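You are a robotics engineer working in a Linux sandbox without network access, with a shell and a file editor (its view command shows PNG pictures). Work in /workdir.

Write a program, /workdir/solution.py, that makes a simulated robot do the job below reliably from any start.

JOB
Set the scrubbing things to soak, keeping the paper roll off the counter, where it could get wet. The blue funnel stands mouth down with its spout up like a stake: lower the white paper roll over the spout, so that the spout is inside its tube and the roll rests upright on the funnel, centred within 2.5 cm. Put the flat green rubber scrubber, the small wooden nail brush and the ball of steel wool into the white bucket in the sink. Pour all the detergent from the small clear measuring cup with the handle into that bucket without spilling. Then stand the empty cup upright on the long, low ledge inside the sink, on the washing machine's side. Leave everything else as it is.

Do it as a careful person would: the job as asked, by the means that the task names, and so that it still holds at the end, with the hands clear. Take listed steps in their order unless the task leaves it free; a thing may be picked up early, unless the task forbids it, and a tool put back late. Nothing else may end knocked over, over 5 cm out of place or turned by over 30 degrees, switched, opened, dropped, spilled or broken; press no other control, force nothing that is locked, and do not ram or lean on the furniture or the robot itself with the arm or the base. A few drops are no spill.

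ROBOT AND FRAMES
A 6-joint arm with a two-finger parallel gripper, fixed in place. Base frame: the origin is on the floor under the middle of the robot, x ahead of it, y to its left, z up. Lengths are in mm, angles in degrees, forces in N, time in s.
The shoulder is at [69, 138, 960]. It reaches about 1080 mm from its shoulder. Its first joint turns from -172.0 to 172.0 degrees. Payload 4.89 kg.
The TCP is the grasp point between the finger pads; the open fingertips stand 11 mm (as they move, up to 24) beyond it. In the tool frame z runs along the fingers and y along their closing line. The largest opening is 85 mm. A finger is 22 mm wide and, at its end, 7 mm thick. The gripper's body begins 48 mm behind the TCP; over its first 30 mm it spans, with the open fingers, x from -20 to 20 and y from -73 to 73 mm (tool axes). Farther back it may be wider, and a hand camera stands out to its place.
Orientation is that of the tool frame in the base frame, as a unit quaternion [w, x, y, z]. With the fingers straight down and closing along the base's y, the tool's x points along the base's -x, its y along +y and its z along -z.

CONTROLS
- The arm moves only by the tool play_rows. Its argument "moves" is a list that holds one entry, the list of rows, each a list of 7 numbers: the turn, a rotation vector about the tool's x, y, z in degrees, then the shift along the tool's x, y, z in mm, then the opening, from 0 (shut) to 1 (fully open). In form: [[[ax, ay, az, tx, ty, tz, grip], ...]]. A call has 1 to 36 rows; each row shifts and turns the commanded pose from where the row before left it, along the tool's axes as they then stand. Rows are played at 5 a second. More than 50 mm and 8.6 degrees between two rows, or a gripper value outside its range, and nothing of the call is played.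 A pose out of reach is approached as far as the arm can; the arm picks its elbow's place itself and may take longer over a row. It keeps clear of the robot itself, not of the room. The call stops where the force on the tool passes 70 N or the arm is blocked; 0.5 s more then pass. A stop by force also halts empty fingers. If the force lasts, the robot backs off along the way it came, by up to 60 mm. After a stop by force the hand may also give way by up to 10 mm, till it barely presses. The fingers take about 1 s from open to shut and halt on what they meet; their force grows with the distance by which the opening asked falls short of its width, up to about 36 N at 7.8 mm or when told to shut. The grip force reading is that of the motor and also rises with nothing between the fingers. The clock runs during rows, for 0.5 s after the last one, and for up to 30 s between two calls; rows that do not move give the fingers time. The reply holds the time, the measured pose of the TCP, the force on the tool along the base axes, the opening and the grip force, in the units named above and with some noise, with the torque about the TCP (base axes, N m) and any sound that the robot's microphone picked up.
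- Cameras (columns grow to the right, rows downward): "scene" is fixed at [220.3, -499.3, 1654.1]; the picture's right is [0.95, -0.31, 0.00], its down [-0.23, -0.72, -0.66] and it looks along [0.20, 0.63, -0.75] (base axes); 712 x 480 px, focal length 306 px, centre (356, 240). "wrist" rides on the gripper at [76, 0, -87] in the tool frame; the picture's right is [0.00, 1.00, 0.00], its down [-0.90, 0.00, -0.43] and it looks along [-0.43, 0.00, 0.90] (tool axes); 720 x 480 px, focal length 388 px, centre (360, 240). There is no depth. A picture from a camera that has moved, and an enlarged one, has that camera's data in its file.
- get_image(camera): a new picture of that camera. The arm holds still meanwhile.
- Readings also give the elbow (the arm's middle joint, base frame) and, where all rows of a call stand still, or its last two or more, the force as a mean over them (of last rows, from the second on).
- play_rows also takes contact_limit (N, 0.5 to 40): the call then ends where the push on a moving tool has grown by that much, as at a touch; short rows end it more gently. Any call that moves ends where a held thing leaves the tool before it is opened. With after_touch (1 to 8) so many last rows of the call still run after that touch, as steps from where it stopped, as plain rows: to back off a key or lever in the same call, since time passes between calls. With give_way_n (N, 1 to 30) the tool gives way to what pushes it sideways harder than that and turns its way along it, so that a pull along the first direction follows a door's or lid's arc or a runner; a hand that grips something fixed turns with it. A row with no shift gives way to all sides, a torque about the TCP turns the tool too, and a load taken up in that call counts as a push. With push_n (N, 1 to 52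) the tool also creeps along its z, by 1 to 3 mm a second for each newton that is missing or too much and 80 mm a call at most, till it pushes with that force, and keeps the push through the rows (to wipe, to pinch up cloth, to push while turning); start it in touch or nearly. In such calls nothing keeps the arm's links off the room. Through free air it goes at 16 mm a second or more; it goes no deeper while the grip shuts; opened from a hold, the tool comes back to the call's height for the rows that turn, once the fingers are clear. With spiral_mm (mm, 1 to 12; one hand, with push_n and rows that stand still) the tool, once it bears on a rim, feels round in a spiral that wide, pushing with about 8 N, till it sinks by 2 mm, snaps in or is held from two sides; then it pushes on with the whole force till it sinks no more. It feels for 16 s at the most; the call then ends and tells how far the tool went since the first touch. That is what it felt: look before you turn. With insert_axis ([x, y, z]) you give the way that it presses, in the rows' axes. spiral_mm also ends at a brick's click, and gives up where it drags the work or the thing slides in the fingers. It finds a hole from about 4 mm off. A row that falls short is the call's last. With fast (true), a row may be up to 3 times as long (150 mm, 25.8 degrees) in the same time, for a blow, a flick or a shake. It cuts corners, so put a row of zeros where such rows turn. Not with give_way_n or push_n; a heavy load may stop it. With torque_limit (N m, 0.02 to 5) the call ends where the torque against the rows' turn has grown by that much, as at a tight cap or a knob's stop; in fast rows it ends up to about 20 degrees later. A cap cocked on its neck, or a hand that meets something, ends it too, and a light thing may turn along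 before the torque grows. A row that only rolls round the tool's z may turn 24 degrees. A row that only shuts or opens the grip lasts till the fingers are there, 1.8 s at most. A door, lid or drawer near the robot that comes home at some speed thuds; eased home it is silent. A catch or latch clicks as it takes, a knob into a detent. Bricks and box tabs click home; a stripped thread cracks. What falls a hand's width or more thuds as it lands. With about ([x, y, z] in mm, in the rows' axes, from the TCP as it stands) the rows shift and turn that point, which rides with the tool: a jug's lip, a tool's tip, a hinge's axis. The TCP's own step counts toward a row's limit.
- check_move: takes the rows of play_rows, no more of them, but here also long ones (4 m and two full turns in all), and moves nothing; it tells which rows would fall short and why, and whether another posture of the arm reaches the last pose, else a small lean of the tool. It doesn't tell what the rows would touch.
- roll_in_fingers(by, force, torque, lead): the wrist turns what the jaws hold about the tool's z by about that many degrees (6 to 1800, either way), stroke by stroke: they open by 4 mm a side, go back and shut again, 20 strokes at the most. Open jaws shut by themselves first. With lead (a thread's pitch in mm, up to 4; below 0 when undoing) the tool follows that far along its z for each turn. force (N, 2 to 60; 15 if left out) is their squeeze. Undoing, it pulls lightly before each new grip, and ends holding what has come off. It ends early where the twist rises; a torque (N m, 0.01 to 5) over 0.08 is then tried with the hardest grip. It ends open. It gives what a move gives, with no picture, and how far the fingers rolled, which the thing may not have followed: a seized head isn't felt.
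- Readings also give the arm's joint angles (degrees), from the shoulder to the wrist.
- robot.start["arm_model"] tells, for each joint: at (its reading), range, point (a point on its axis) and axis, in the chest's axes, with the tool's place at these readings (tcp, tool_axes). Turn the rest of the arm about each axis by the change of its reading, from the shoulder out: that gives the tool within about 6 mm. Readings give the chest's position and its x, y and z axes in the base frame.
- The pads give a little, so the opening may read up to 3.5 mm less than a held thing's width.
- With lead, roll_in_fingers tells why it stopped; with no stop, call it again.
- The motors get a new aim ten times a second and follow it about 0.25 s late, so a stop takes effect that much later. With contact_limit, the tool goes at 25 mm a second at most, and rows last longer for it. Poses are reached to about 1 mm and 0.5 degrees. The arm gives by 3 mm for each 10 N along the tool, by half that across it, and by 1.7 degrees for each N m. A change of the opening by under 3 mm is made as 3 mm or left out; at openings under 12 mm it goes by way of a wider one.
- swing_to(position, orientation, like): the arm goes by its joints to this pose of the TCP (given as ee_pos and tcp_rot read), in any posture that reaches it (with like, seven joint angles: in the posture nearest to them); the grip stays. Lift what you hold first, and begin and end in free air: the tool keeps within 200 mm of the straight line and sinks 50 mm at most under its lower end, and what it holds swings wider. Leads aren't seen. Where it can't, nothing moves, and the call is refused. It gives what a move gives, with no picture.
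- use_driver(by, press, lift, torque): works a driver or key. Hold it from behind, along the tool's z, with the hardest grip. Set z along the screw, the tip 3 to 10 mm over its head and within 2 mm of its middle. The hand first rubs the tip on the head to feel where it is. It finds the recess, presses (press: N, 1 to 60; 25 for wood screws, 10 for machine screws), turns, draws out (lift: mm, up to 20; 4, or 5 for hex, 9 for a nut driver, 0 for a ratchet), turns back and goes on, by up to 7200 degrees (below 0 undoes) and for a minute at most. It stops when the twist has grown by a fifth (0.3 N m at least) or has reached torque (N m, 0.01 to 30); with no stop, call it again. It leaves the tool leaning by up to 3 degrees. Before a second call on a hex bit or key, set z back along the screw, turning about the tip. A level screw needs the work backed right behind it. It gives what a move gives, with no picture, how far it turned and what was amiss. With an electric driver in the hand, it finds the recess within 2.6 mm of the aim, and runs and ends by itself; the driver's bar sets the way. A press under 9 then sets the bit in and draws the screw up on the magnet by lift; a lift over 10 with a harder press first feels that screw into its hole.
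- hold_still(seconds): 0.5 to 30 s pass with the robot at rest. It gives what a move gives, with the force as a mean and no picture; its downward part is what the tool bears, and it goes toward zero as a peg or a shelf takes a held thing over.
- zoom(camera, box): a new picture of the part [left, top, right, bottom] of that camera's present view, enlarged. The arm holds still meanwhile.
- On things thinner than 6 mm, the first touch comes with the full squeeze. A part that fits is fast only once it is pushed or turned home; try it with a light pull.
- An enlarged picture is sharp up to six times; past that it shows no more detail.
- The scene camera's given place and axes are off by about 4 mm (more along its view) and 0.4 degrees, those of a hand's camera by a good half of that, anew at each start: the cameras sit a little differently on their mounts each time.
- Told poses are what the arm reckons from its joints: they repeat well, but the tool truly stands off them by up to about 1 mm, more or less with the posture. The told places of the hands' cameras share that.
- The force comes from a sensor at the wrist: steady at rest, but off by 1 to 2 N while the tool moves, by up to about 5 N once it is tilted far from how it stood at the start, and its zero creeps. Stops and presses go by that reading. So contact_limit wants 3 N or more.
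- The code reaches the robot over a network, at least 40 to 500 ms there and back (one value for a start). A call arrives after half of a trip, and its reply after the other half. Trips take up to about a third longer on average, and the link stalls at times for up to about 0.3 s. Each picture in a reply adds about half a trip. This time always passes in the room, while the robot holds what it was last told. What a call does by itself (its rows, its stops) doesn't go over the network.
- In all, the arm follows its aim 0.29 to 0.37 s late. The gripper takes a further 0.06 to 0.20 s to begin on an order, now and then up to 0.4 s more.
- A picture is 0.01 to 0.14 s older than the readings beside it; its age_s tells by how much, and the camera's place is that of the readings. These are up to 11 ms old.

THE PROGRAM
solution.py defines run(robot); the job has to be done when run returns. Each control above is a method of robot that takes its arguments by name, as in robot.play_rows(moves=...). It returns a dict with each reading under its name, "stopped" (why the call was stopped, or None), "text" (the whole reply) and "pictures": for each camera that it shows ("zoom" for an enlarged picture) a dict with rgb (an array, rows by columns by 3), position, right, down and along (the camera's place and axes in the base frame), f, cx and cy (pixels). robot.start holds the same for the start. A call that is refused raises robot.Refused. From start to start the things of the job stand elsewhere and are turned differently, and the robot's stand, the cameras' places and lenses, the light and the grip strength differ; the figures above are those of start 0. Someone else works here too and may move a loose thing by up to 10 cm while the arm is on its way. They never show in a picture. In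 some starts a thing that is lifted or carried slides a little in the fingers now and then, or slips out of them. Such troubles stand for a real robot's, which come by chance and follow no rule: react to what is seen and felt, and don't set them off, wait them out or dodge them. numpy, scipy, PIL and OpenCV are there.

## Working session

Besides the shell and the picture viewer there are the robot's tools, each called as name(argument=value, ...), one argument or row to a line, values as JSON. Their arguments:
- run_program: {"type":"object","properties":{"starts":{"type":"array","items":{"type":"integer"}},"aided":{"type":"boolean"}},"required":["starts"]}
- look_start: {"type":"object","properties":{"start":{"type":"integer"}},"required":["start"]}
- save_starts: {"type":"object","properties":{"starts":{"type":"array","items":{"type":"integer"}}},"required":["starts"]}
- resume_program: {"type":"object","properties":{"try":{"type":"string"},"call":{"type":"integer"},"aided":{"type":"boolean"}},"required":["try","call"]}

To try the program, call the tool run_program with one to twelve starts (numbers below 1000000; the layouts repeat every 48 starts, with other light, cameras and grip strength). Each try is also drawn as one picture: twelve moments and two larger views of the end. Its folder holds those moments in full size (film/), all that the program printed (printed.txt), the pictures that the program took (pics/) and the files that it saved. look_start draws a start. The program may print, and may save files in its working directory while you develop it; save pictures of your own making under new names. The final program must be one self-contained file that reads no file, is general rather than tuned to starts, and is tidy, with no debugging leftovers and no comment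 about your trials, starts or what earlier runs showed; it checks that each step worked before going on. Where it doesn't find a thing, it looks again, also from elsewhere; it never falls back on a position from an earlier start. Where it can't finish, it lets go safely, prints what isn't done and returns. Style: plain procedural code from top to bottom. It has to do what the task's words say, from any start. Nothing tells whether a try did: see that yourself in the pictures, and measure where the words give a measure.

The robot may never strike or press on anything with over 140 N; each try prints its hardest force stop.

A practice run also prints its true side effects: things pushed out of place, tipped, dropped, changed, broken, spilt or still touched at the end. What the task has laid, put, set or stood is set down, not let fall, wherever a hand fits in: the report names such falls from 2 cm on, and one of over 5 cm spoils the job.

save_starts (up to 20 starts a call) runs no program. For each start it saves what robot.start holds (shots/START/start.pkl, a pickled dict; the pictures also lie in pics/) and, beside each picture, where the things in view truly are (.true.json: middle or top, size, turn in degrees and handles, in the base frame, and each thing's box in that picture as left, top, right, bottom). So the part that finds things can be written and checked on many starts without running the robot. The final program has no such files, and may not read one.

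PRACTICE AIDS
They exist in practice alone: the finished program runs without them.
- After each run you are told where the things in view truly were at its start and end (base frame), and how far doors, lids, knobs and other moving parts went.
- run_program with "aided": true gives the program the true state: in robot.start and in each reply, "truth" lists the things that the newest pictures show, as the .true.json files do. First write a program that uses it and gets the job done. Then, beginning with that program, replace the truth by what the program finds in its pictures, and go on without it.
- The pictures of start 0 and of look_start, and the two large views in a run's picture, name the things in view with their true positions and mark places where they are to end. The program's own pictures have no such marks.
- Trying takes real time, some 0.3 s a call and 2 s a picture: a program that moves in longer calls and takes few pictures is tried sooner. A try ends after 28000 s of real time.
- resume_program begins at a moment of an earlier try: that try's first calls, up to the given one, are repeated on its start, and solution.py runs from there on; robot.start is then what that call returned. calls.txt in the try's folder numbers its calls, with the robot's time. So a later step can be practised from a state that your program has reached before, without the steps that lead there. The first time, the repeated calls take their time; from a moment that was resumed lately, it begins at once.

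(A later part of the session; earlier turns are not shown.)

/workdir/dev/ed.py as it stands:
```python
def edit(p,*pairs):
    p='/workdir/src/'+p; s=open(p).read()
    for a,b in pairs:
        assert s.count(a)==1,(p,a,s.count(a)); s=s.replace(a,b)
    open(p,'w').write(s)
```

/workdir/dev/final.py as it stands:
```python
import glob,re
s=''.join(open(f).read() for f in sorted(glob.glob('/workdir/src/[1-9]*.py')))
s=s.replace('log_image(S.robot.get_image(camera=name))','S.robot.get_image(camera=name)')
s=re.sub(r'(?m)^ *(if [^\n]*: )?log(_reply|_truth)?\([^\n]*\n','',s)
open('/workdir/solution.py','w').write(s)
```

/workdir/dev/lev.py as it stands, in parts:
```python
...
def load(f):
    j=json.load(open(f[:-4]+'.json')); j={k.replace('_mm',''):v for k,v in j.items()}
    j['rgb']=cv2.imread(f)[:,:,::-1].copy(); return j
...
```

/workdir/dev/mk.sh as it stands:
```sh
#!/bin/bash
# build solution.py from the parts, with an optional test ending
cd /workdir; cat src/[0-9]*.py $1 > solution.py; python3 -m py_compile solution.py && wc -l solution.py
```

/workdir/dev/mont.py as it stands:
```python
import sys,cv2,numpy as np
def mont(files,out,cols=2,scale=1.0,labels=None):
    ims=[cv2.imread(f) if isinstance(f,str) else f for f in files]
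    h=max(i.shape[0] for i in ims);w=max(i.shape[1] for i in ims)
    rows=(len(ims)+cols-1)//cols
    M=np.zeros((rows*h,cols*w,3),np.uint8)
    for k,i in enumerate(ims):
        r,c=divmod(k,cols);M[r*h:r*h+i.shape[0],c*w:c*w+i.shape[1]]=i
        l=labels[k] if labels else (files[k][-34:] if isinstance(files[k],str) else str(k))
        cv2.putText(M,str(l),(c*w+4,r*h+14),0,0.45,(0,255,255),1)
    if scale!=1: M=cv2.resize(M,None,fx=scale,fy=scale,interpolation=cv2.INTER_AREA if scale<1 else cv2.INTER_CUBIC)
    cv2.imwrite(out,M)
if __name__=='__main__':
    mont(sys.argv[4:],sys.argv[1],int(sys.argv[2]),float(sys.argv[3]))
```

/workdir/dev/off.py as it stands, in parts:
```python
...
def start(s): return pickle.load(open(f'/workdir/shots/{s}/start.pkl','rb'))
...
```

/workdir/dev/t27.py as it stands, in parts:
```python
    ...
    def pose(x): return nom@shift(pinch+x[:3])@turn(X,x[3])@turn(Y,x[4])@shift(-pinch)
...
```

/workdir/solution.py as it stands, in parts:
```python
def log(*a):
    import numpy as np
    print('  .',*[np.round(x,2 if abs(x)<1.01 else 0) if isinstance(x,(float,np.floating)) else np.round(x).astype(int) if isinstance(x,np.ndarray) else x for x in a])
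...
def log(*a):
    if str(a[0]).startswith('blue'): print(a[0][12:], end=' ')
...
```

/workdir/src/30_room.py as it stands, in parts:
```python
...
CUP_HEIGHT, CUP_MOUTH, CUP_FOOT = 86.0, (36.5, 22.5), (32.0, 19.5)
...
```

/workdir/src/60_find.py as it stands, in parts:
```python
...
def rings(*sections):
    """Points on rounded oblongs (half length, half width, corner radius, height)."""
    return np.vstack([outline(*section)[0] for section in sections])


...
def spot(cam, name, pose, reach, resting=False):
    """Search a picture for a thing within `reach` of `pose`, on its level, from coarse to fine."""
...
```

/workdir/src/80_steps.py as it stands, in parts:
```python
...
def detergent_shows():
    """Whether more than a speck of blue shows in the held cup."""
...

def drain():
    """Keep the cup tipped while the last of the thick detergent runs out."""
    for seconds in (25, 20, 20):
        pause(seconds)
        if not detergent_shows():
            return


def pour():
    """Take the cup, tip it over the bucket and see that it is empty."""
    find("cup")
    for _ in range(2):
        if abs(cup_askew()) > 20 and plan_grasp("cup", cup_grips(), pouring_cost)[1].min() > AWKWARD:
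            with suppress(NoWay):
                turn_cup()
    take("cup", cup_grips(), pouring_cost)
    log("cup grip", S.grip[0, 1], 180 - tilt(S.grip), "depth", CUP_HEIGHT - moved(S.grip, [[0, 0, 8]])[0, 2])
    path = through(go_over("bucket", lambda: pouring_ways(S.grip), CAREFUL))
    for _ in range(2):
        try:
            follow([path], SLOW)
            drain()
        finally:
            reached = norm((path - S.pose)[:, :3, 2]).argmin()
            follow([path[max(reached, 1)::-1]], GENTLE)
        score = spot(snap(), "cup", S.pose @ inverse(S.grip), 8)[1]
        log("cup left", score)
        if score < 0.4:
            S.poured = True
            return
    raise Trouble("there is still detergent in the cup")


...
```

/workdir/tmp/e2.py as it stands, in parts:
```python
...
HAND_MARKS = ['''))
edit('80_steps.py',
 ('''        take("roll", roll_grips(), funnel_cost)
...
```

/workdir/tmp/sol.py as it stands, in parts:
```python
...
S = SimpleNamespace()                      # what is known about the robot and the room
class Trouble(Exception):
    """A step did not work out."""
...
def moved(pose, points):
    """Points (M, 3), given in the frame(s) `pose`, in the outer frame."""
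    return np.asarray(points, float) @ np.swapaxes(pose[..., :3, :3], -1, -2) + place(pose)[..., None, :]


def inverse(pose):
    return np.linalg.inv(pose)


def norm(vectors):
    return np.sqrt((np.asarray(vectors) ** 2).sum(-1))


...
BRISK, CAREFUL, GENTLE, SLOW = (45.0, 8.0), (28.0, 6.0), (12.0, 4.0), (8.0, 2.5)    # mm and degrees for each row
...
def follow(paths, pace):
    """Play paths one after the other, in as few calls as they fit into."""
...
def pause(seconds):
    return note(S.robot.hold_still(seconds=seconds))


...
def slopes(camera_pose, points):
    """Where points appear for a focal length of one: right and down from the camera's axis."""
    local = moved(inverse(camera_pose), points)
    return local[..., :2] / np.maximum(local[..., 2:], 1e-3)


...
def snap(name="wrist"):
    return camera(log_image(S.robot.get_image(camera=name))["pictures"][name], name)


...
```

run_program(
  starts=[1048,1050,1052,1053,1055],
)

```text
start 1048: the program ran to its end; ended at 444 s after 188 calls; force stops 0; side effects: none; picture: runs/066_start1048/film.png
truly, at the start (base frame, mm): kitchen roll middle [672.0, -461.0, 1029.0], turned 134.0 degrees; silicone scrubber middle [984.0, 194.0, 935.0], turned -90.0 degrees; bucket middle [731.0, -21.0, 751.0], turned -84.0 degrees; nail brush middle [514.0, 350.0, 931.0], turned -162.0 degrees; steel scourer middle [702.0, 275.0, 931.0], turned -120.0 degrees; measuring cup middle [857.0, 299.0, 957.0], turned 140.0 degrees; sink ledge top [700.0, -308.0, 828.0], turned -90.0 degrees; night light middle [764.0, 380.0, 1216.0], turned 0.0 degrees
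truly, at the end (base frame, mm): kitchen roll middle [819.0, -448.0, 1086.0], turned 133.0 degrees; funnel middle [824.0, -457.0, 976.0], turned -91.0 degrees; silicone scrubber middle [685.0, 38.0, 633.0], turned 101.0 degrees; bucket middle [731.0, -20.0, 751.0], turned -84.0 degrees; nail brush middle [675.0, 41.0, 656.0], turned -38.0 degrees; steel scourer middle [715.0, -41.0, 643.0], turned -140.0 degrees; measuring cup middle [702.0, -300.0, 871.0], turned -134.0 degrees; sink ledge top [700.0, -308.0, 828.0], turned -90.0 degrees; swivel spout middle [914.0, -12.0, 1019.0], turned to 35.5 degrees (shut -35.0, open 60.0); bucket handle middle [745.0, -156.0, 886.0], turned to -0.0 degrees (shut 0.0, open 164.0); night light middle [764.0, 380.0, 1216.0], turned 0.0 degrees; cold tap handle middle [977.0, -25.0, 969.0], turned to 0.0 degrees (shut 0.0, open 80.0); hand soap pump middle [853.0, -315.0, 976.0], slid to -0.0 (shut 0.0, open 9.0)
truly, parts that move: hand soap pump slides from 0 (shut) to 9 (open) mm: -0 at the start, -0 to -0 on the way, -0 at the end; swivel spout turns from -35 (shut) to 60 (open) degrees: 35.5 at the start, 35.5 to 35.5 on the way, 35.5 at the end; cold tap handle turns from 0 (shut) to 80 (open) degrees: 0 at the start, 0 to 0 on the way, 0 at the end; bucket handle turns from 0 (shut) to 164 (open) degrees: -0 at the start, -0 to -0 on the way, -0 at the end; hot tap handle turns from 0 (shut) to 80 (open) degrees: 0 at the start, 0 to 0 on the way, 0 at the end; castile soap pump slides from 0 (shut) to 9 (open) mm: -0 at the start, -0 to -0 on the way, -0 at the end; soil level dial turns from 0 (shut) to 114 (open) degrees: 76 at the start, 76 to 76 on the way, 76 at the end; wash temperature dial turns from 0 (shut) to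 114 (open) degrees: 76 at the start, 76 to 76 on the way, 76 at the end
0.0184 0.0185 0.0186 0.0185 0.0184 0.0186 size 96.93296652842108

start 1050: the program ran to its end; ended at 415 s after 172 calls; force stops 0; side effects: none; picture: runs/066_start1050/film.png
truly, at the start (base frame, mm): kitchen roll middle [20.0, -619.0, 1029.0], turned 123.0 degrees; funnel middle [308.0, -930.0, 976.0], turned -55.0 degrees; silicone scrubber middle [834.0, -488.0, 935.0], turned -135.0 degrees; bucket middle [504.0, -463.0, 751.0], turned -129.0 degrees; nail brush middle [580.0, -74.0, 931.0], turned -66.0 degrees; steel scourer middle [746.0, -226.0, 931.0], turned 42.0 degrees; measuring cup middle [885.0, -370.0, 957.0], turned -35.0 degrees; sink ledge top [277.0, -642.0, 828.0], turned -135.0 degrees
truly, at the end (base frame, mm): kitchen roll middle [294.0, -913.0, 1085.0], turned -144.0 degrees; funnel middle [306.0, -924.0, 976.0], turned -54.0 degrees; silicone scrubber middle [506.0, -410.0, 633.0], turned 100.0 degrees; bucket middle [504.0, -463.0, 751.0], turned -129.0 degrees; nail brush middle [508.0, -375.0, 656.0], turned -75.0 degrees; steel scourer middle [461.0, -459.0, 643.0], turned -23.0 degrees; measuring cup middle [284.0, -637.0, 871.0], turned -175.0 degrees; sink ledge top [277.0, -642.0, 828.0], turned -135.0 degrees; swivel spout middle [638.0, -585.0, 1019.0], turned to 35.5 degrees (shut -35.0, open 60.0); bucket handle middle [418.0, -569.0, 886.0], turned to -0.0 degrees (shut 0.0, open 164.0); cold tap handle middle [673.0, -637.0, 969.0], turned to 0.0 degrees (shut 0.0, open 80.0)
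truly, parts that move: hand soap pump slides from 0 (shut) to 9 (open) mm: -0 at the start, -0 to -0 on the way, -0 at the end; castile soap pump slides from 0 (shut) to 9 (open) mm: -0 at the start, -0 to -0 on the way, -0 at the end; swivel spout turns from -35 (shut) to 60 (open) degrees: 35.5 at the start, 35.5 to 35.5 on the way, 35.5 at the end; cold tap handle turns from 0 (shut) to 80 (open) degrees: 0 at the start, 0 to 0 on the way, 0 at the end; bucket handle turns from 0 (shut) to 164 (open) degrees: -0 at the start, -0 to -0 on the way, -0 at the end; hot tap handle turns from 0 (shut) to 80 (open) degrees: 0 at the start, 0 to 0 on the way, 0 at the end; soil level dial turns from 0 (shut) to 114 (open) degrees: 76 at the start, 76 to 76 on the way, 76 at the end; wash temperature dial turns from 0 (shut) to 114 (open) degrees: 76 at the start, 76 to 76 on the way, 76 at the end
0.0155 0.0155 0.0155 0.0153 0.0154 0.0154 size 95.81492576837911

start 1052: the program ran to its end; ended at 433 s after 174 calls; force stops 0; side effects: none; picture: runs/066_start1052/film.png
truly, at the start (base frame, mm): kitchen roll middle [595.0, 52.0, 1029.0], turned -25.0 degrees; funnel middle [909.0, 414.0, 976.0], turned 169.0 degrees; silicone scrubber middle [453.0, 869.0, 935.0], turned -45.0 degrees; bucket middle [423.0, 571.0, 751.0], turned -39.0 degrees; nail brush middle [36.0, 653.0, 931.0], turned 89.0 degrees; steel scourer middle [190.0, 793.0, 931.0], turned 150.0 degrees; measuring cup middle [325.0, 919.0, 957.0], turned 13.0 degrees; sink ledge top [607.0, 313.0, 828.0], turned -45.0 degrees
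truly, at the end (base frame, mm): kitchen roll middle [925.0, 410.0, 1086.0], turned -85.0 degrees; funnel middle [913.0, 417.0, 976.0], turned 169.0 degrees; silicone scrubber middle [415.0, 526.0, 633.0], turned -158.0 degrees; bucket middle [423.0, 571.0, 751.0], turned -39.0 degrees; nail brush middle [341.0, 597.0, 643.0], turned -170.0 degrees; steel scourer middle [450.0, 557.0, 654.0], turned -50.0 degrees; measuring cup middle [603.0, 319.0, 871.0], turned 170.0 degrees; sink ledge top [607.0, 313.0, 828.0], turned -45.0 degrees; swivel spout middle [549.0, 673.0, 1019.0], turned to 35.5 degrees (shut -35.0, open 60.0); bucket handle middle [529.0, 485.0, 886.0], turned to -0.0 degrees (shut 0.0, open 164.0); night light middle [165.0, 844.0, 1216.0], turned 45.0 degrees; cold tap handle middle [602.0, 708.0, 969.0], turned to 0.0 degrees (shut 0.0, open 80.0); hand soap pump middle [718.0, 449.0, 976.0], slid to -0.0 (shut 0.0, open 9.0)
truly, parts that move: hand soap pump slides from 0 (shut) to 9 (open) mm: -0 at the start, -0 to -0 on the way, -0 at the end; castile soap pump slides from 0 (shut) to 9 (open) mm: -0 at the start, -0 to -0 on the way, -0 at the end; swivel spout turns from -35 (shut) to 60 (open) degrees: 35.5 at the start, 35.5 to 35.5 on the way, 35.5 at the end; cold tap handle turns from 0 (shut) to 80 (open) degrees: 0 at the start, 0 to 0 on the way, 0 at the end; bucket handle turns from 0 (shut) to 164 (open) degrees: -0 at the start, -0 to -0 on the way, -0 at the end; hot tap handle turns from 0 (shut) to 80 (open) degrees: 0 at the start, 0 to 0 on the way, 0 at the end; soil level dial turns from 0 (shut) to 114 (open) degrees: 76 at the start, 76 to 76 on the way, 76 at the end; wash temperature dial turns from 0 (shut) to 114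 (open) degrees: 76 at the start, 76 to 76 on the way, 76 at the end
0.0144 0.0144 0.0145 0.0144 0.0144 0.0145 size 97.74200734586947

start 1053: the program ran to its end; ended at 385 s after 177 calls; force stops 0; side effects: none; picture: runs/066_start1053/film.png
truly, at the start (base frame, mm): kitchen roll middle [84.0, -576.0, 1029.0], turned 49.0 degrees; funnel middle [324.0, -773.0, 976.0], turned 122.0 degrees; silicone scrubber middle [869.0, -382.0, 935.0], turned -135.0 degrees; bucket middle [560.0, -363.0, 751.0], turned -129.0 degrees; nail brush middle [617.0, 56.0, 931.0], turned -164.0 degrees; steel scourer middle [693.0, -42.0, 931.0], turned 95.0 degrees; measuring cup middle [972.0, -305.0, 957.0], turned -35.0 degrees; sink ledge top [313.0, -536.0, 828.0], turned -135.0 degrees; night light middle [844.0, -94.0, 1216.0], turned -45.0 degrees
truly, at the end (base frame, mm): kitchen roll middle [325.0, -783.0, 1086.0], turned 171.0 degrees; funnel middle [320.0, -779.0, 976.0], turned 121.0 degrees; silicone scrubber middle [512.0, -354.0, 633.0], turned 110.0 degrees; bucket middle [560.0, -363.0, 751.0], turned -129.0 degrees; nail brush middle [594.0, -284.0, 643.0], turned -85.0 degrees; steel scourer middle [534.0, -389.0, 654.0], turned -58.0 degrees; measuring cup middle [316.0, -533.0, 871.0], turned -179.0 degrees; sink ledge top [313.0, -536.0, 828.0], turned -135.0 degrees; swivel spout middle [673.0, -478.0, 1019.0], turned to 35.5 degrees (shut -35.0, open 60.0); bucket handle middle [474.0, -469.0, 886.0], turned to -0.0 degrees (shut 0.0, open 164.0); night light middle [844.0, -94.0, 1216.0], turned -45.0 degrees; cold tap handle middle [708.0, -531.0, 969.0], turned to 0.0 degrees (shut 0.0, open 80.0)
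truly, parts that move: hand soap pump slides from 0 (shut) to 9 (open) mm: -0 at the start, -0 to -0 on the way, -0 at the end; castile soap pump slides from 0 (shut) to 9 (open) mm: -0 at the start, -0 to -0 on the way, -0 at the end; swivel spout turns from -35 (shut) to 60 (open) degrees: 35.5 at the start, 35.5 to 35.5 on the way, 35.5 at the end; cold tap handle turns from 0 (shut) to 80 (open) degrees: 0 at the start, 0 to 0 on the way, 0 at the end; bucket handle turns from 0 (shut) to 164 (open) degrees: -0 at the start, -0 to -0 on the way, -0 at the end; hot tap handle turns from 0 (shut) to 80 (open) degrees: 0 at the start, 0 to 0 on the way, 0 at the end; soil level dial turns from 0 (shut) to 114 (open) degrees: 76 at the start, 76 to 76 on the way, 76 at the end; wash temperature dial turns from 0 (shut) to 114 (open) degrees: 76 at the start, 76 to 76 on the way, 76 at the end
0.0188 0.0188 0.0188 0.0189 0.0188 0.0188 size 96.84265589088312

start 1055: the program ran to its end; ended at 429 s after 179 calls; force stops 0; side effects: none; picture: runs/066_start1055/film.png
truly, at the start (base frame, mm): kitchen roll middle [432.0, -345.0, 1029.0], turned 100.0 degrees; funnel middle [615.0, -377.0, 976.0], turned -84.0 degrees; silicone scrubber middle [885.0, 294.0, 935.0], turned -90.0 degrees; bucket middle [653.0, 97.0, 751.0], turned -84.0 degrees; nail brush middle [472.0, 425.0, 931.0], turned 25.0 degrees; steel scourer middle [599.0, 382.0, 931.0], turned 102.0 degrees; measuring cup middle [792.0, 405.0, 957.0], turned -164.0 degrees; sink ledge top [600.0, -208.0, 828.0], turned -90.0 degrees; swivel spout middle [814.0, 87.0, 1019.0], turned to 35.5 degrees (shut -35.0, open 60.0); night light middle [664.0, 480.0, 1216.0], turned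 0.0 degrees; bucket handle middle [667.0, -38.0, 886.0], turned to -0.0 degrees (shut 0.0, open 164.0)
truly, at the end (base frame, mm): kitchen roll middle [614.0, -371.0, 1085.0], turned 96.0 degrees; funnel middle [615.0, -379.0, 976.0], turned -84.0 degrees; silicone scrubber middle [613.0, 70.0, 633.0], turned 156.0 degrees; bucket middle [653.0, 97.0, 751.0], turned -84.0 degrees; nail brush middle [606.0, 180.0, 643.0], turned 57.0 degrees; steel scourer middle [658.0, 145.0, 643.0], turned -80.0 degrees; measuring cup middle [602.0, -198.0, 871.0], turned 45.0 degrees; sink ledge top [600.0, -208.0, 828.0], turned -90.0 degrees; swivel spout middle [814.0, 87.0, 1019.0], turned to 35.5 degrees (shut -35.0, open 60.0); bucket handle middle [667.0, -38.0, 886.0], turned to -0.0 degrees (shut 0.0, open 164.0); cold tap handle middle [877.0, 75.0, 969.0], turned to 0.0 degrees (shut 0.0, open 80.0); hand soap pump middle [775.0, -197.0, 976.0], slid to -0.0 (shut 0.0, open 9.0)
truly, parts that move: swivel spout turns from -35 (shut) to 60 (open) degrees: 35.5 at the start, 35.5 to 35.5 on the way, 35.5 at the end; bucket handle turns from 0 (shut) to 164 (open) degrees: -0 at the start, -0 to -0 on the way, -0 at the end; hand soap pump slides from 0 (shut) to 9 (open) mm: -0 at the start, -0 to -0 on the way, -0 at the end; castile soap pump slides from 0 (shut) to 9 (open) mm: -0 at the start, -0 to -0 on the way, -0 at the end; cold tap handle turns from 0 (shut) to 80 (open) degrees: 0 at the start, 0 to 0 on the way, 0 at the end; hot tap handle turns from 0 (shut) to 80 (open) degrees: 0 at the start, 0 to 0 on the way, 0 at the end; soil level dial turns from 0 (shut) to 114 (open) degrees: 76 at the start, 76 to 76 on the way, 76 at the end; wash temperature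 dial turns from 0 (shut) to 114 (open) degrees: 76 at the start, 76 to 76 on the way, 76 at the end
0.0187 0.0185 0.0184 0.0182 0.0180 0.0178 size 98.38699100999075
```

```bash
cd /workdir && cp keep/solution_064.py solution.py
grep -o "^[a-h]_[a-z0-9]*\|'measuring cup', 'centre': [^}]*" runs/065_start1044/printed.txt | paste - - | cut -c1-170 | tail -9; grep "z now" runs/065_start1044/printed.txt
cd dev; python3 - <<'E'
import glob,cv2,numpy as np,json
from mont import mont
ims=[]
for s in (1048,1050,1052,1053,1055):
    fs=sorted(glob.glob(f'/workdir/runs/066_start{s}/pics/*_wrist.png'))
    for f in (fs[-8],fs[-3]):
        j=json.load(open(f[:-4]+'.json')); 
        im=cv2.resize(cv2.imread(f),(720,480))[60:380,200:520].copy(); cv2.putText(im,str(s),(10,30),0,.9,(0,255,255),2); ims.append(im)
    print(s,np.degrees(np.arcsin(j['along'][2])),np.degrees(np.arcsin(j['right'][2])), j['position'])
mont(ims,'/workdir/tmp/m.png',5,1)
E
```

```text
'measuring cup', 'centre': [471.0, 515.0, 1125.0], 'size': [73.0, 45.0, 86.0], 'yaw': -135.0, 'tilt': 120, 'foot_top_z': [1071.0, 1178.0]	a_tipped6
'measuring cup', 'centre': [471.0, 515.0, 1125.0], 'size': [73.0, 45.0, 86.0], 'yaw': -135.0, 'tilt': 120, 'foot_top_z': [1071.0, 1178.0]	b_up6
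'measuring cup', 'centre': [457.0, 502.0, 1103.0], 'size': [73.0, 45.0, 86.0], 'yaw': 45.0, 'tilt': 1, 'foot_top_z': [1060.0, 1146.0]	c_tipped14
'measuring cup', 'centre': [470.0, 515.0, 1125.0], 'size': [73.0, 45.0, 86.0], 'yaw': -135.0, 'tilt': 120, 'foot_top_z': [1071.0, 1178.0]	d_up14
'measuring cup', 'centre': [458.0, 501.0, 1103.0], 'size': [73.0, 45.0, 86.0], 'yaw': 45.0, 'tilt': 0, 'foot_top_z': [1060.0, 1146.0]	e_tipped44
'measuring cup', 'centre': [471.0, 514.0, 1125.0], 'size': [73.0, 45.0, 86.0], 'yaw': -134.0, 'tilt': 120, 'foot_top_z': [1072.0, 1178.0]	f_up44
'measuring cup', 'centre': [458.0, 502.0, 1103.0], 'size': [73.0, 45.0, 86.0], 'yaw': 45.0, 'tilt': 0, 'foot_top_z': [1059.0, 1146.0]	g_steep
'measuring cup', 'centre': [469.0, 514.0, 1131.0], 'size': [73.0, 45.0, 86.0], 'yaw': -135.0, 'tilt': 127, 'foot_top_z': [1076.0, 1186.0]	h_upsteep
'measuring cup', 'centre': [454.0, 498.0, 1105.0], 'size': [73.0, 45.0, 86.0], 'yaw': 45.0, 'tilt': 9, 'foot_top_z': [1056.0, 1154.0]	
z now [ 0.70930067  0.70489999 -0.00292578] s 1 [459.8, 503.7, 1119.0]
1048 25.207643782277493 -0.0572957890623832 [647.2, -22.0, 1043.7]
1050 25.182315884386014 -0.07448453434682757 [444.8, -402.8, 1042.5]
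1052 25.46756014247237 -0.49274977790205693 [403.9, 493.4, 1043.2]
1053 25.44217781886019 -0.16615799348661456 [476.3, -341.6, 1042.8]
1055 25.59455227837647 0.19480602567198535 [579.2, 55.6, 1042.5]
```

View /workdir/tmp/m.png

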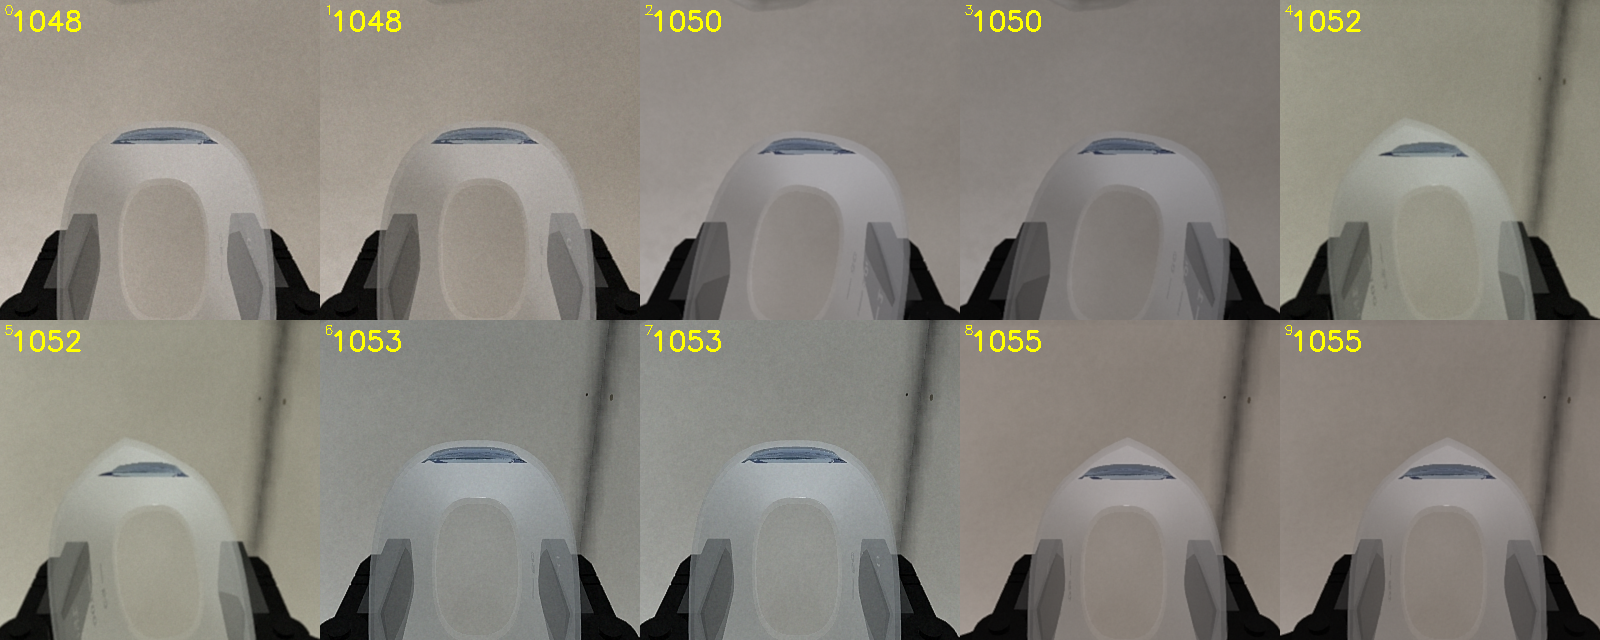

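```bash
cd /workdir && tail -32 runs/066_start1048/calls.txt | head -8; cat > dev/t_drain.py <<'E'
import numpy as np, cv2
from scipy.spatial.transform import Rotation as R
def run(robot):
    q=robot.start['tcp_rot']; r=R.from_quat([*q[1:],q[0]])
    s=min((1,-1),key=lambda s:(r*R.from_euler('y',s*120,degrees=True)).as_matrix()[2,2])
    def pic(tag):
        p=robot.get_image(camera='wrist')['pictures']['wrist']; im=p['rgb'].astype(np.float32)
        c=im[::4,::4].reshape(-1,3)+1; g=c[(c.min(1)>40)&(c.max(1)<250)&(c.max(1)<1.45*c.min(1))]; im/=np.median(g/g.mean(1,keepdims=True),0)
        r,g,b=np.log(cv2.GaussianBlur(im,(0,0),1.2)+8)[150:400,260:460].transpose(2,0,1)
        print(tag, round(float(np.degrees(np.arcsin(p['along'][2]))),2), int(((b-r>.17)&(b-g>.08)).sum()))
    pic(0); total=0
    for a in (1,1,1,2,2,3):
        robot.play_rows(moves=[[[0,-s*a/2,0,0,0,0,0.0]]*2]); total+=a; pic(total); robot.hold_still(seconds=3); pic(total)
E
cp dev/t_drain.py solution.py
```

```text
157 365.1 s get_image
158 366.3 s get_image
159 372.9 s play_rows
160 378.9 s play_rows
161 382.6 s hold_still
162 382.7 s get_image
163 386.4 s hold_still
164 386.6 s get_image
```

resume_program(
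  try="066_start1048",
  call=161,
)

```text
start 1048: the program ran to its end; ended at 415 s after 25 calls; force stops 0; side effects: measuring cup tipped; measuring cup is still touched; picture: runs/067_start1048/film.png
truly, at the start (base frame, mm): kitchen roll middle [672.0, -461.0, 1029.0], turned 134.0 degrees; silicone scrubber middle [984.0, 194.0, 935.0], turned -90.0 degrees; bucket middle [731.0, -21.0, 751.0], turned -84.0 degrees; nail brush middle [514.0, 350.0, 931.0], turned -162.0 degrees; steel scourer middle [702.0, 275.0, 931.0], turned -120.0 degrees; measuring cup middle [857.0, 299.0, 957.0], turned 140.0 degrees; sink ledge top [700.0, -308.0, 828.0], turned -90.0 degrees; night light middle [764.0, 380.0, 1216.0], turned 0.0 degrees
truly, at the end (base frame, mm): kitchen roll middle [819.0, -448.0, 1086.0], turned 133.0 degrees; funnel middle [824.0, -457.0, 976.0], turned -91.0 degrees; bucket middle [731.0, -20.0, 751.0], turned -84.0 degrees; measuring cup middle [741.0, -21.0, 1142.0], turned -2.0 degrees; sink ledge top [700.0, -308.0, 828.0], turned -90.0 degrees; swivel spout middle [914.0, -12.0, 1019.0], turned to 35.5 degrees (shut -35.0, open 60.0); bucket handle middle [745.0, -156.0, 886.0], turned to -0.0 degrees (shut 0.0, open 164.0); cold tap handle middle [977.0, -25.0, 969.0], turned to 0.0 degrees (shut 0.0, open 80.0); hot tap handle middle [976.0, 88.0, 969.0], turned to 0.0 degrees (shut 0.0, open 80.0); hand soap pump middle [853.0, -315.0, 976.0], slid to -0.0 (shut 0.0, open 9.0); castile soap pump middle [924.0, -283.0, 980.0], slid to -0.0 (shut 0.0, open 9.0); hand soap bottle middle [854.0, -318.0, 894.0], turned -86.0 degrees; night light middle [764.0, 380.0, 1216.0], turned 0.0 degrees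; castile soap bottle middle [929.0, -284.0, 897.0], turned -90.0 degrees
truly, parts that move: hand soap pump slides from 0 (shut) to 9 (open) mm: -0 at the start, -0 to -0 on the way, -0 at the end; swivel spout turns from -35 (shut) to 60 (open) degrees: 35.5 at the start, 35.5 to 35.5 on the way, 35.5 at the end; cold tap handle turns from 0 (shut) to 80 (open) degrees: 0 at the start, 0 to 0 on the way, 0 at the end; bucket handle turns from 0 (shut) to 164 (open) degrees: -0 at the start, -0 to -0 on the way, -0 at the end; hot tap handle turns from 0 (shut) to 80 (open) degrees: 0 at the start, 0 to 0 on the way, 0 at the end; castile soap pump slides from 0 (shut) to 9 (open) mm: -0 at the start, -0 to -0 on the way, -0 at the end; soil level dial turns from 0 (shut) to 114 (open) degrees: 76 at the start, 76 to 76 on the way, 76 at the end; left sink cabinet door turns from 0 (shut) to 86 (open) degrees: 0 at the start, 0 to 0 on the way, 0 at the end
0 25.19 1117
1 26.43 1122
1 26.42 1124
2 27.28 1081
2 27.26 1073
3 28.29 1088
3 28.29 1084
5 30.57 1204
5 30.56 1201
7 32.43 1195
7 32.4 1199
10 34.46 1198
10 34.46 1197
```

```bash
cd /workdir && python3 - <<'E'
s=open('dev/t_drain.py').read()
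s=s[:s.index('    pic(0)')]+'''    def rot(a,step):
        n=int(np.ceil(abs(a)/step)); rows=[[0,s*a/n,0,0,0,0,0.0]]*n
        for i in range(0,n,36): robot.play_rows(moves=[rows[i:i+36]])
    pic(0)
    for a,step in ((20,2.5),(40,2.5),(70,2.5),(120,2.5),(120,4),(120,4)):
        rot(a,4); rot(-a,step); robot.hold_still(seconds=3); pic((a,step))
    rot(120,4)
'''
open('dev/t_drain.py','w').write(s)
E
cp dev/t_drain.py solution.py
```

```text
(no output)
```

resume_program(
  try="066_start1048",
  call=161,
)

```text
start 1048: the program ran to its end; ended at 479 s after 27 calls; force stops 0; side effects: measuring cup is still touched; picture: runs/068_start1048/film.png
truly, at the start (base frame, mm): kitchen roll middle [672.0, -461.0, 1029.0], turned 134.0 degrees; silicone scrubber middle [984.0, 194.0, 935.0], turned -90.0 degrees; bucket middle [731.0, -21.0, 751.0], turned -84.0 degrees; nail brush middle [514.0, 350.0, 931.0], turned -162.0 degrees; steel scourer middle [702.0, 275.0, 931.0], turned -120.0 degrees; measuring cup middle [857.0, 299.0, 957.0], turned 140.0 degrees; sink ledge top [700.0, -308.0, 828.0], turned -90.0 degrees; night light middle [764.0, 380.0, 1216.0], turned 0.0 degrees
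truly, at the end (base frame, mm): kitchen roll middle [819.0, -448.0, 1086.0], turned 133.0 degrees; funnel middle [824.0, -457.0, 976.0], turned -91.0 degrees; silicone scrubber middle [685.0, 38.0, 633.0], turned 101.0 degrees; bucket middle [731.0, -20.0, 751.0], turned -84.0 degrees; nail brush middle [675.0, 41.0, 656.0], turned -38.0 degrees; steel scourer middle [715.0, -41.0, 643.0], turned -140.0 degrees; measuring cup middle [732.0, -21.0, 1102.0], turned -180.0 degrees; sink ledge top [700.0, -308.0, 828.0], turned -90.0 degrees; swivel spout middle [914.0, -12.0, 1019.0], turned to 35.5 degrees (shut -35.0, open 60.0); bucket handle middle [745.0, -156.0, 886.0], turned to -0.0 degrees (shut 0.0, open 164.0); cold tap handle middle [977.0, -25.0, 969.0], turned to 0.0 degrees (shut 0.0, open 80.0); hot tap handle middle [976.0, 88.0, 969.0], turned to 0.0 degrees (shut 0.0, open 80.0); hand soap pump middle [853.0, -315.0, 976.0], slid to -0.0 (shut 0.0, open 9.0); castile soap pump middle [924.0, -283.0, 980.0], slid to -0.0 (shut 0.0, open 9.0); hand soap bottle middle [854.0, -318.0, 894.0], turned -86.0 degrees; castile soap bottle middle [929.0, -284.0, 897.0], turned -90.0 degrees
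truly, parts that move: swivel spout turns from -35 (shut) to 60 (open) degrees: 35.5 at the start, 35.5 to 35.5 on the way, 35.5 at the end; bucket handle turns from 0 (shut) to 164 (open) degrees: -0 at the start, -0 to -0 on the way, -0 at the end; cold tap handle turns from 0 (shut) to 80 (open) degrees: 0 at the start, 0 to 0 on the way, 0 at the end; hot tap handle turns from 0 (shut) to 80 (open) degrees: 0 at the start, 0 to 0 on the way, 0 at the end; hand soap pump slides from 0 (shut) to 9 (open) mm: -0 at the start, -0 to -0 on the way, -0 at the end; castile soap pump slides from 0 (shut) to 9 (open) mm: -0 at the start, -0 to -0 on the way, -0 at the end
0 25.18 1132
(20, 2.5) 25.37 1119
(40, 2.5) 25.28 1096
(70, 2.5) 25.39 1084
(120, 2.5) 25.54 0
(120, 4) 25.25 0
(120, 4) 25.34 0
```

```bash
cd /workdir && cd dev && python3 - <<'E'
from ed import edit
edit('80_steps.py',
('''def drain():
    """Keep the cup tipped while the last of the thick detergent runs out."""
    for seconds in (25, 20, 20):
        pause(seconds)
        if not detergent_shows():
            return


''','''def tip_cup(path):
    """Tip the cup along a path and right it again. True if some detergent stayed at its lip."""
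    try:
        follow([path], SLOW)
        pause(6)
        return detergent_shows()
    finally:
        reached = norm((path - S.pose)[:, :3, 2]).argmin()
        follow([path[max(reached, 1)::-1]], GENTLE)


'''),
('''    for _ in range(2):
        try:
            follow([path], SLOW)
            drain()
        finally:
            reached = norm((path - S.pose)[:, :3, 2]).argmin()
            follow([path[max(reached, 1)::-1]], GENTLE)
        score = spot(snap(), "cup", S.pose @ inverse(S.grip), 8)[1]
''','''    if all(tip_cup(path) for _ in range(3)):
        print("trouble: some detergent may still cling to the cup")
    score = spot(snap(), "cup", S.pose @ inverse(S.grip), 8)[1]
'''))
E
sed -n '/^def detergent_shows/,/^def cup_stands/p' ../src/80_steps.py
```

```text
def detergent_shows():
    """Whether more than a speck of blue shows in the held cup."""
    cam = snap()
    inside = moved(S.pose @ inverse(S.grip), rings((*CUP_FOOT, 18, 0), (*CUP_MOUTH, 21, CUP_HEIGHT)))
    mask = np.zeros(cam.light.shape, np.uint8)
    cv2.fillConvexPoly(mask, cv2.convexHull(project(cam, inside).astype(np.int32)), 1)
    red, green, blue = np.log(cv2.GaussianBlur(cam.rgb, (0, 0), 1.2)[mask > 0] + 8).T
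    log("blue in cup %.4f" % ((blue - red > 0.17) & (blue - green > 0.08)).mean())
    return ((blue - red > 0.17) & (blue - green > 0.08)).mean() > 0.001


def tip_cup(path):
    """Tip the cup along a path and right it again. True if some detergent stayed at its lip."""
    try:
        follow([path], SLOW)
        pause(6)
        return detergent_shows()
    finally:
        reached = norm((path - S.pose)[:, :3, 2]).argmin()
        follow([path[max(reached, 1)::-1]], GENTLE)


def pour():
    """Take the cup, tip it over the bucket and see that it is empty."""
    find("cup")
    for _ in range(2):
        if abs(cup_askew()) > 20 and plan_grasp("cup", cup_grips(), pouring_cost)[1].min() > AWKWARD:
            with suppress(NoWay):
                turn_cup()
    take("cup", cup_grips(), pouring_cost)
    log("cup grip", S.grip[0, 1], 180 - tilt(S.grip), "depth", CUP_HEIGHT - moved(S.grip, [[0, 0, 8]])[0, 2])
    path = through(go_over("bucket", lambda: pouring_ways(S.grip), CAREFUL))
    if all(tip_cup(path) for _ in range(3)):
        print("trouble: some detergent may still cling to the cup")
    score = spot(snap(), "cup", S.pose @ inverse(S.grip), 8)[1]
        log("cup left", score)
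        if score < 0.4:
            S.poured = True
            return
    raise Trouble("there is still detergent in the cup")


def cup_stands():
```

```bash
cd /workdir/dev && python3 - <<'E'
from ed import edit
edit('80_steps.py',
('''    if all(tip_cup(path) for _ in range(3)):
        print("trouble: some detergent may still cling to the cup")
    score = spot(snap(), "cup", S.pose @ inverse(S.grip), 8)[1]
        log("cup left", score)
        if score < 0.4:
            S.poured = True
            return
    raise Trouble("there is still detergent in the cup")
''','''    for _ in range(3):                                       # the last of it leaves when the cup is tipped afresh
        clings = tip_cup(path)
        if not clings:
            break
    if spot(snap(), "cup", S.pose @ inverse(S.grip), 8)[1] > 0.4:
        raise Trouble("there is still detergent in the cup")
    if clings:
        print("not done: pouring out the last drops, which seem to cling to the cup")
    S.poured = True
'''))
E
cat dry.py; sed -n '/^def cup_grips/,/^def pouring_ways/p' ../src/80_steps.py
```

```text
"""planning only: python3 dry.py seed start..."""
from off import *
import io,contextlib
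seed=int(sys.argv[1])
class Refused(Exception): pass
TRACK={}
def play(poses,**o):
    S.pose=poses[-1].copy(); TRACK['rows']+=len(poses); return {'stopped':None}
def feel(goal,limit=4,step=4):
    if S.held:
        for p in leg(S.pose,goal)[1:] if 0 else between(S.pose,goal,np.linspace(0,1,60)):
            S.pose=p
            low=moved(p,S.load[:,:3]); floor=SEAT+2 if S.held=='roll' and norm(low.mean(0)[:2]-place(S.things['funnel'])[:2])<30 else None
            if floor and low[:,2].min()<floor or not floor and room_distance(low,SLABS).min()<2: return True
        return False
    S.pose=goal; return S.opening==0
def set_opening(o):
    S.opening=float(np.clip(o,0,OPEN)); S.width=S.opening if o>0 else SQUEEZED.get(TRACK['name'],0)+ (0 if TRACK['name']!='cup' else 0); return S.width
_take=sol.take
def take(name,*a):
    TRACK['name']=name; r=_take(name,*a)
    if name=='cup': S.width=cup_width(S.grip[:3,1])-4; print('d%d l%d a%.1f'%(round(86-moved(S.grip,[[0,0,8]])[0,2]),round(180-tilt(S.grip)),abs(S.grip[0,1])))
    return r
def draw_out(name):
    _draw(name); pose=S.things[name]; S.things[name]=shift(*(place(S.pose)[:2]-place(pose)[:2]),0)@pose; print('drawn')
_draw=sol.draw_out
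_turn=sol.turn_cup
def turn_cup():
    print('turn'); TRACK['name']='cup'; _turn()
sol.turn_cup=turn_cup
def find(name):
    top = SLABS[name][-1][4] * Z
    try: look_down_on(place(S.things[name])+top)
    except NoWay: print('cannot look at',name)
def stands():
    look_down_on(place(S.things['cup'])+86*Z); return True
for k,v in dict(play=play,feel=feel,set_opening=set_opening,take=take,draw_out=draw_out,pause=lambda s:None,arm_agrees=lambda p:True,snap=lambda *a:None,
    notice=lambda *a:True,notice_changes=lambda *a:False,has_moved=lambda *n:False,find=find,cup_stands=stands,log=lambda *a:None,log_truth=lambda *a:None,
    detergent_size=lambda:1.0,trace_roll=lambda cam,pose,*a,**k:(pose@shift(5*Z),1.0),
    spot=lambda cam,name,pose,*a:(pose,0.0 if name=='cup' else 1.0)).items(): setattr(sol,k,v)
def scatter(rng):
    for name in rng.permutation(['funnel','roll','scrubber','brush','wool','cup'])[:3]:
        for _ in range(60):
            a=rng.uniform(0,7); P=shift(*(rng.uniform(40,100)*np.array([np.cos(a),np.sin(a)])),0)@S.things[name]@turn(Z,rng.uniform(-20,20))
            b=moved(P,body_balls(name)[:,:3]); foot=b[b[:,2]<P[2,3]+3]
            if room_distance(b+5*Z,(name,)).min()>4 and (room_distance(foot-5*Z,SLABS)<3).mean()>.7: S.things[name]=P; break
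for s in map(int,sys.argv[2:]):
    t=time.time(); setup(s); st=start(s); S.robot=SimpleNamespace(Refused=Refused); S.opening=S.width=OPEN; S.held=S.load=None; S.placed=set(); S.poured=False
    S.lens={'wrist':np.eye(4)}; note(st); S.mount=inverse(S.pose)@camera(st['pictures']['wrist'],'wrist').pose; TRACK['rows']=0
    if seed: scatter(np.random.default_rng(seed*100+s))
    start_things=dict(S.things)
    out=io.StringIO()
    with contextlib.redirect_stdout(out):
        look_into_bucket()
        todo=((stand_roll,),(soak,'scrubber'),(soak,'brush'),(soak,'wool'),(pour,),(stand_cup,))
        if os.environ.get('CUP'):
            todo=todo[4:]; S.things['berth']=S.things['roll']=shift(*place(S.things['funnel'])[:2],SEAT)
            for n in SCRUBBING: del S.things[n]
        for st in todo:
            if not attempt(*st): print('FAILED',st[0].__name__,*st[1:],place(start_things[st[1] if st[1:] else 'roll' if st[0] is stand_roll else 'cup']))
    txt=out.getvalue().replace('trouble: ','').strip().replace('\n','; ')
    print(seed,s,'rows',TRACK['rows'],'cpu',round(time.time()-t),txt,flush=True)
```

```bash
cd /workdir && dev/mk.sh && cd dev && python3 - <<'E'
s=open('dry.py').read()
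s=s.replace("for k,v in dict(play=play,","""def shows():
    rim=moved(S.pose@inverse(S.grip),rings((*CUP_MOUTH,21,CUP_HEIGHT-4))); lip=rim[rim[:,2].argmin()]
    print('lip z%d slope %s'%(lip[2],np.round(slopes(S.pose@S.mount,[lip])[0],2))); return False
for k,v in dict(detergent_shows=shows,play=play,""")
open('dry.py','w').write(s)
E
export OMP_NUM_THREADS=1 CUP=1; (python3 dry.py 0 $(seq 0 23) > ../tmp/d0.txt 2>&1 &  python3 dry.py 0 $(seq 24 47) > ../tmp/d1.txt 2>&1; wait); cat ../tmp/d0.txt ../tmp/d1.txt | cut -d' ' -f2,7-
```

```text
1675 solution.py
0 turn; d34 l30 a0.0; lip z1072 slope [-0.  -0.1]
1 d34 l30 a0.3; lip z1071 slope [-0.  -0.1]
2 turn; d34 l30 a0.0; lip z1072 slope [-0.  -0.1]
3 turn; d34 l30 a0.0; lip z1072 slope [-0.  -0.1]
4 turn; d34 l30 a0.0; lip z1072 slope [-0.  -0.1]
5 turn; d34 l30 a0.0; lip z1072 slope [-0.  -0.1]
6 d34 l30 a0.0; lip z1072 slope [-0.  -0.1]
7 d34 l30 a0.0; lip z1072 slope [-0.  -0.1]
8 d34 l30 a0.0; lip z1072 slope [-0.  -0.1]
9 turn; d34 l30 a0.0; lip z1072 slope [-0.  -0.1]
10 d34 l40 a0.3; lip z911 slope [ 0.1 -0.1]
11 d34 l30 a0.0; lip z1072 slope [-0.  -0.1]
12 d34 l30 a0.0; lip z1072 slope [-0.  -0.1]
13 d34 l40 a0.3; lip z911 slope [-0.  -0.2]
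14 turn; d34 l30 a0.0; lip z1072 slope [-0.  -0.1]
15 d34 l30 a0.0; lip z1072 slope [-0.  -0.1]
16 turn; d34 l30 a0.0; lip z1072 slope [-0.  -0.1]
17 d34 l30 a0.0; lip z1072 slope [-0.  -0.1]
18 d34 l30 a0.0; lip z1072 slope [-0.  -0.1]
19 turn; d34 l30 a0.0; lip z1072 slope [-0.  -0.1]
20 turn; d34 l30 a0.0; lip z1072 slope [-0.  -0.1]
21 turn; d34 l30 a0.3; lip z1071 slope [-0.  -0.1]
22 turn; d34 l30 a0.0; lip z1072 slope [-0.  -0.1]
23 d34 l30 a0.0; lip z1072 slope [-0.  -0.1]
24 turn; d34 l30 a0.0; lip z1072 slope [-0.  -0.1]
25 d34 l30 a0.3; lip z1071 slope [ 0.1 -0.1]
26 d34 l30 a0.3; lip z1071 slope [ 0.  -0.1]
27 d34 l30 a0.0; lip z1072 slope [-0.  -0.1]
28 d34 l30 a0.0; lip z1072 slope [-0.  -0.1]
29 d34 l40 a0.3; lip z911 slope [-0.  -0.2]
30 d34 l30 a0.0; lip z1072 slope [-0.  -0.1]
31 turn; d34 l30 a0.3; lip z1071 slope [-0.  -0.1]
32 turn; d34 l30 a0.0; lip z1072 slope [-0.  -0.1]
33 d34 l30 a0.3; lip z1071 slope [ 0.  -0.1]
34 d34 l30 a0.0; lip z1072 slope [-0.  -0.1]
35 turn; d34 l30 a0.0; lip z1072 slope [-0.  -0.1]
36 d34 l30 a0.0; lip z1072 slope [-0.  -0.1]
37 turn; d34 l30 a0.0; lip z1072 slope [-0.  -0.1]
38 d34 l30 a0.0; lip z1072 slope [-0.  -0.1]
39 d34 l30 a0.0; lip z1072 slope [-0.  -0.1]
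40 turn; d34 l30 a0.0; lip z1072 slope [-0.  -0.1]
41 d34 l30 a0.0; lip z1072 slope [-0.  -0.1]
42 d34 l30 a0.3; lip z1071 slope [ 0.1 -0.1]
43 d34 l30 a0.0; lip z1072 slope [-0.  -0.1]
44 turn; d34 l30 a0.3; lip z1071 slope [-0.  -0.1]
45 turn; d34 l30 a0.0; lip z1072 slope [-0.  -0.1]
46 d34 l30 a0.0; lip z1072 slope [-0.  -0.1]
47 d34 l30 a0.3; lip z1071 slope [ 0.1 -0.1]
```

```bash
cd /workdir && python3 dev/final.py && python3 -c "import solution" && awk 'length>120' solution.py | wc -l && (grep log solution.py | grep -v np.log; true) && wc -l solution.py && cp solution.py keep/solution_069.py && rm -rf keep/src_069 && cp -r src keep/src_069 && diff keep/solution_064.py solution.py
```

```text
0
1631 solution.py
1508a1509,1529
> def detergent_shows():
>     """Whether more than a speck of blue shows in the held cup."""
>     cam = snap()
>     inside = moved(S.pose @ inverse(S.grip), rings((*CUP_FOOT, 18, 0), (*CUP_MOUTH, 21, CUP_HEIGHT)))
>     mask = np.zeros(cam.light.shape, np.uint8)
>     cv2.fillConvexPoly(mask, cv2.convexHull(project(cam, inside).astype(np.int32)), 1)
>     red, green, blue = np.log(cv2.GaussianBlur(cam.rgb, (0, 0), 1.2)[mask > 0] + 8).T
>     return ((blue - red > 0.17) & (blue - green > 0.08)).mean() > 0.001
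> 
> 
> def tip_cup(path):
>     """Tip the cup along a path and right it again. True if some detergent stayed at its lip."""
>     try:
>         follow([path], SLOW)
>         pause(6)
>         return detergent_shows()
>     finally:
>         reached = norm((path - S.pose)[:, :3, 2]).argmin()
>         follow([path[max(reached, 1)::-1]], GENTLE)
> 
> 
1518,1529c1539,1547
<     for seconds in (6, 15):
<         try:
<             follow([path], SLOW)
<             pause(seconds)
<         finally:
<             reached = norm((path - S.pose)[:, :3, 2]).argmin()
<             follow([path[max(reached, 1)::-1]], GENTLE)
<         score = spot(snap(), "cup", S.pose @ inverse(S.grip), 8)[1]
<         if score < 0.4:
<             S.poured = True
<             return
<     raise Trouble("there is still detergent in the cup")
---
>     for _ in range(3):                                       # the last of it leaves when the cup is tipped afresh
>         clings = tip_cup(path)
>         if not clings:
>             break
>     if spot(snap(), "cup", S.pose @ inverse(S.grip), 8)[1] > 0.4:
>         raise Trouble("there is still detergent in the cup")
>     if clings:
>         print("not done: pouring out the last drops, which seem to cling to the cup")
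>     S.poured = True
```

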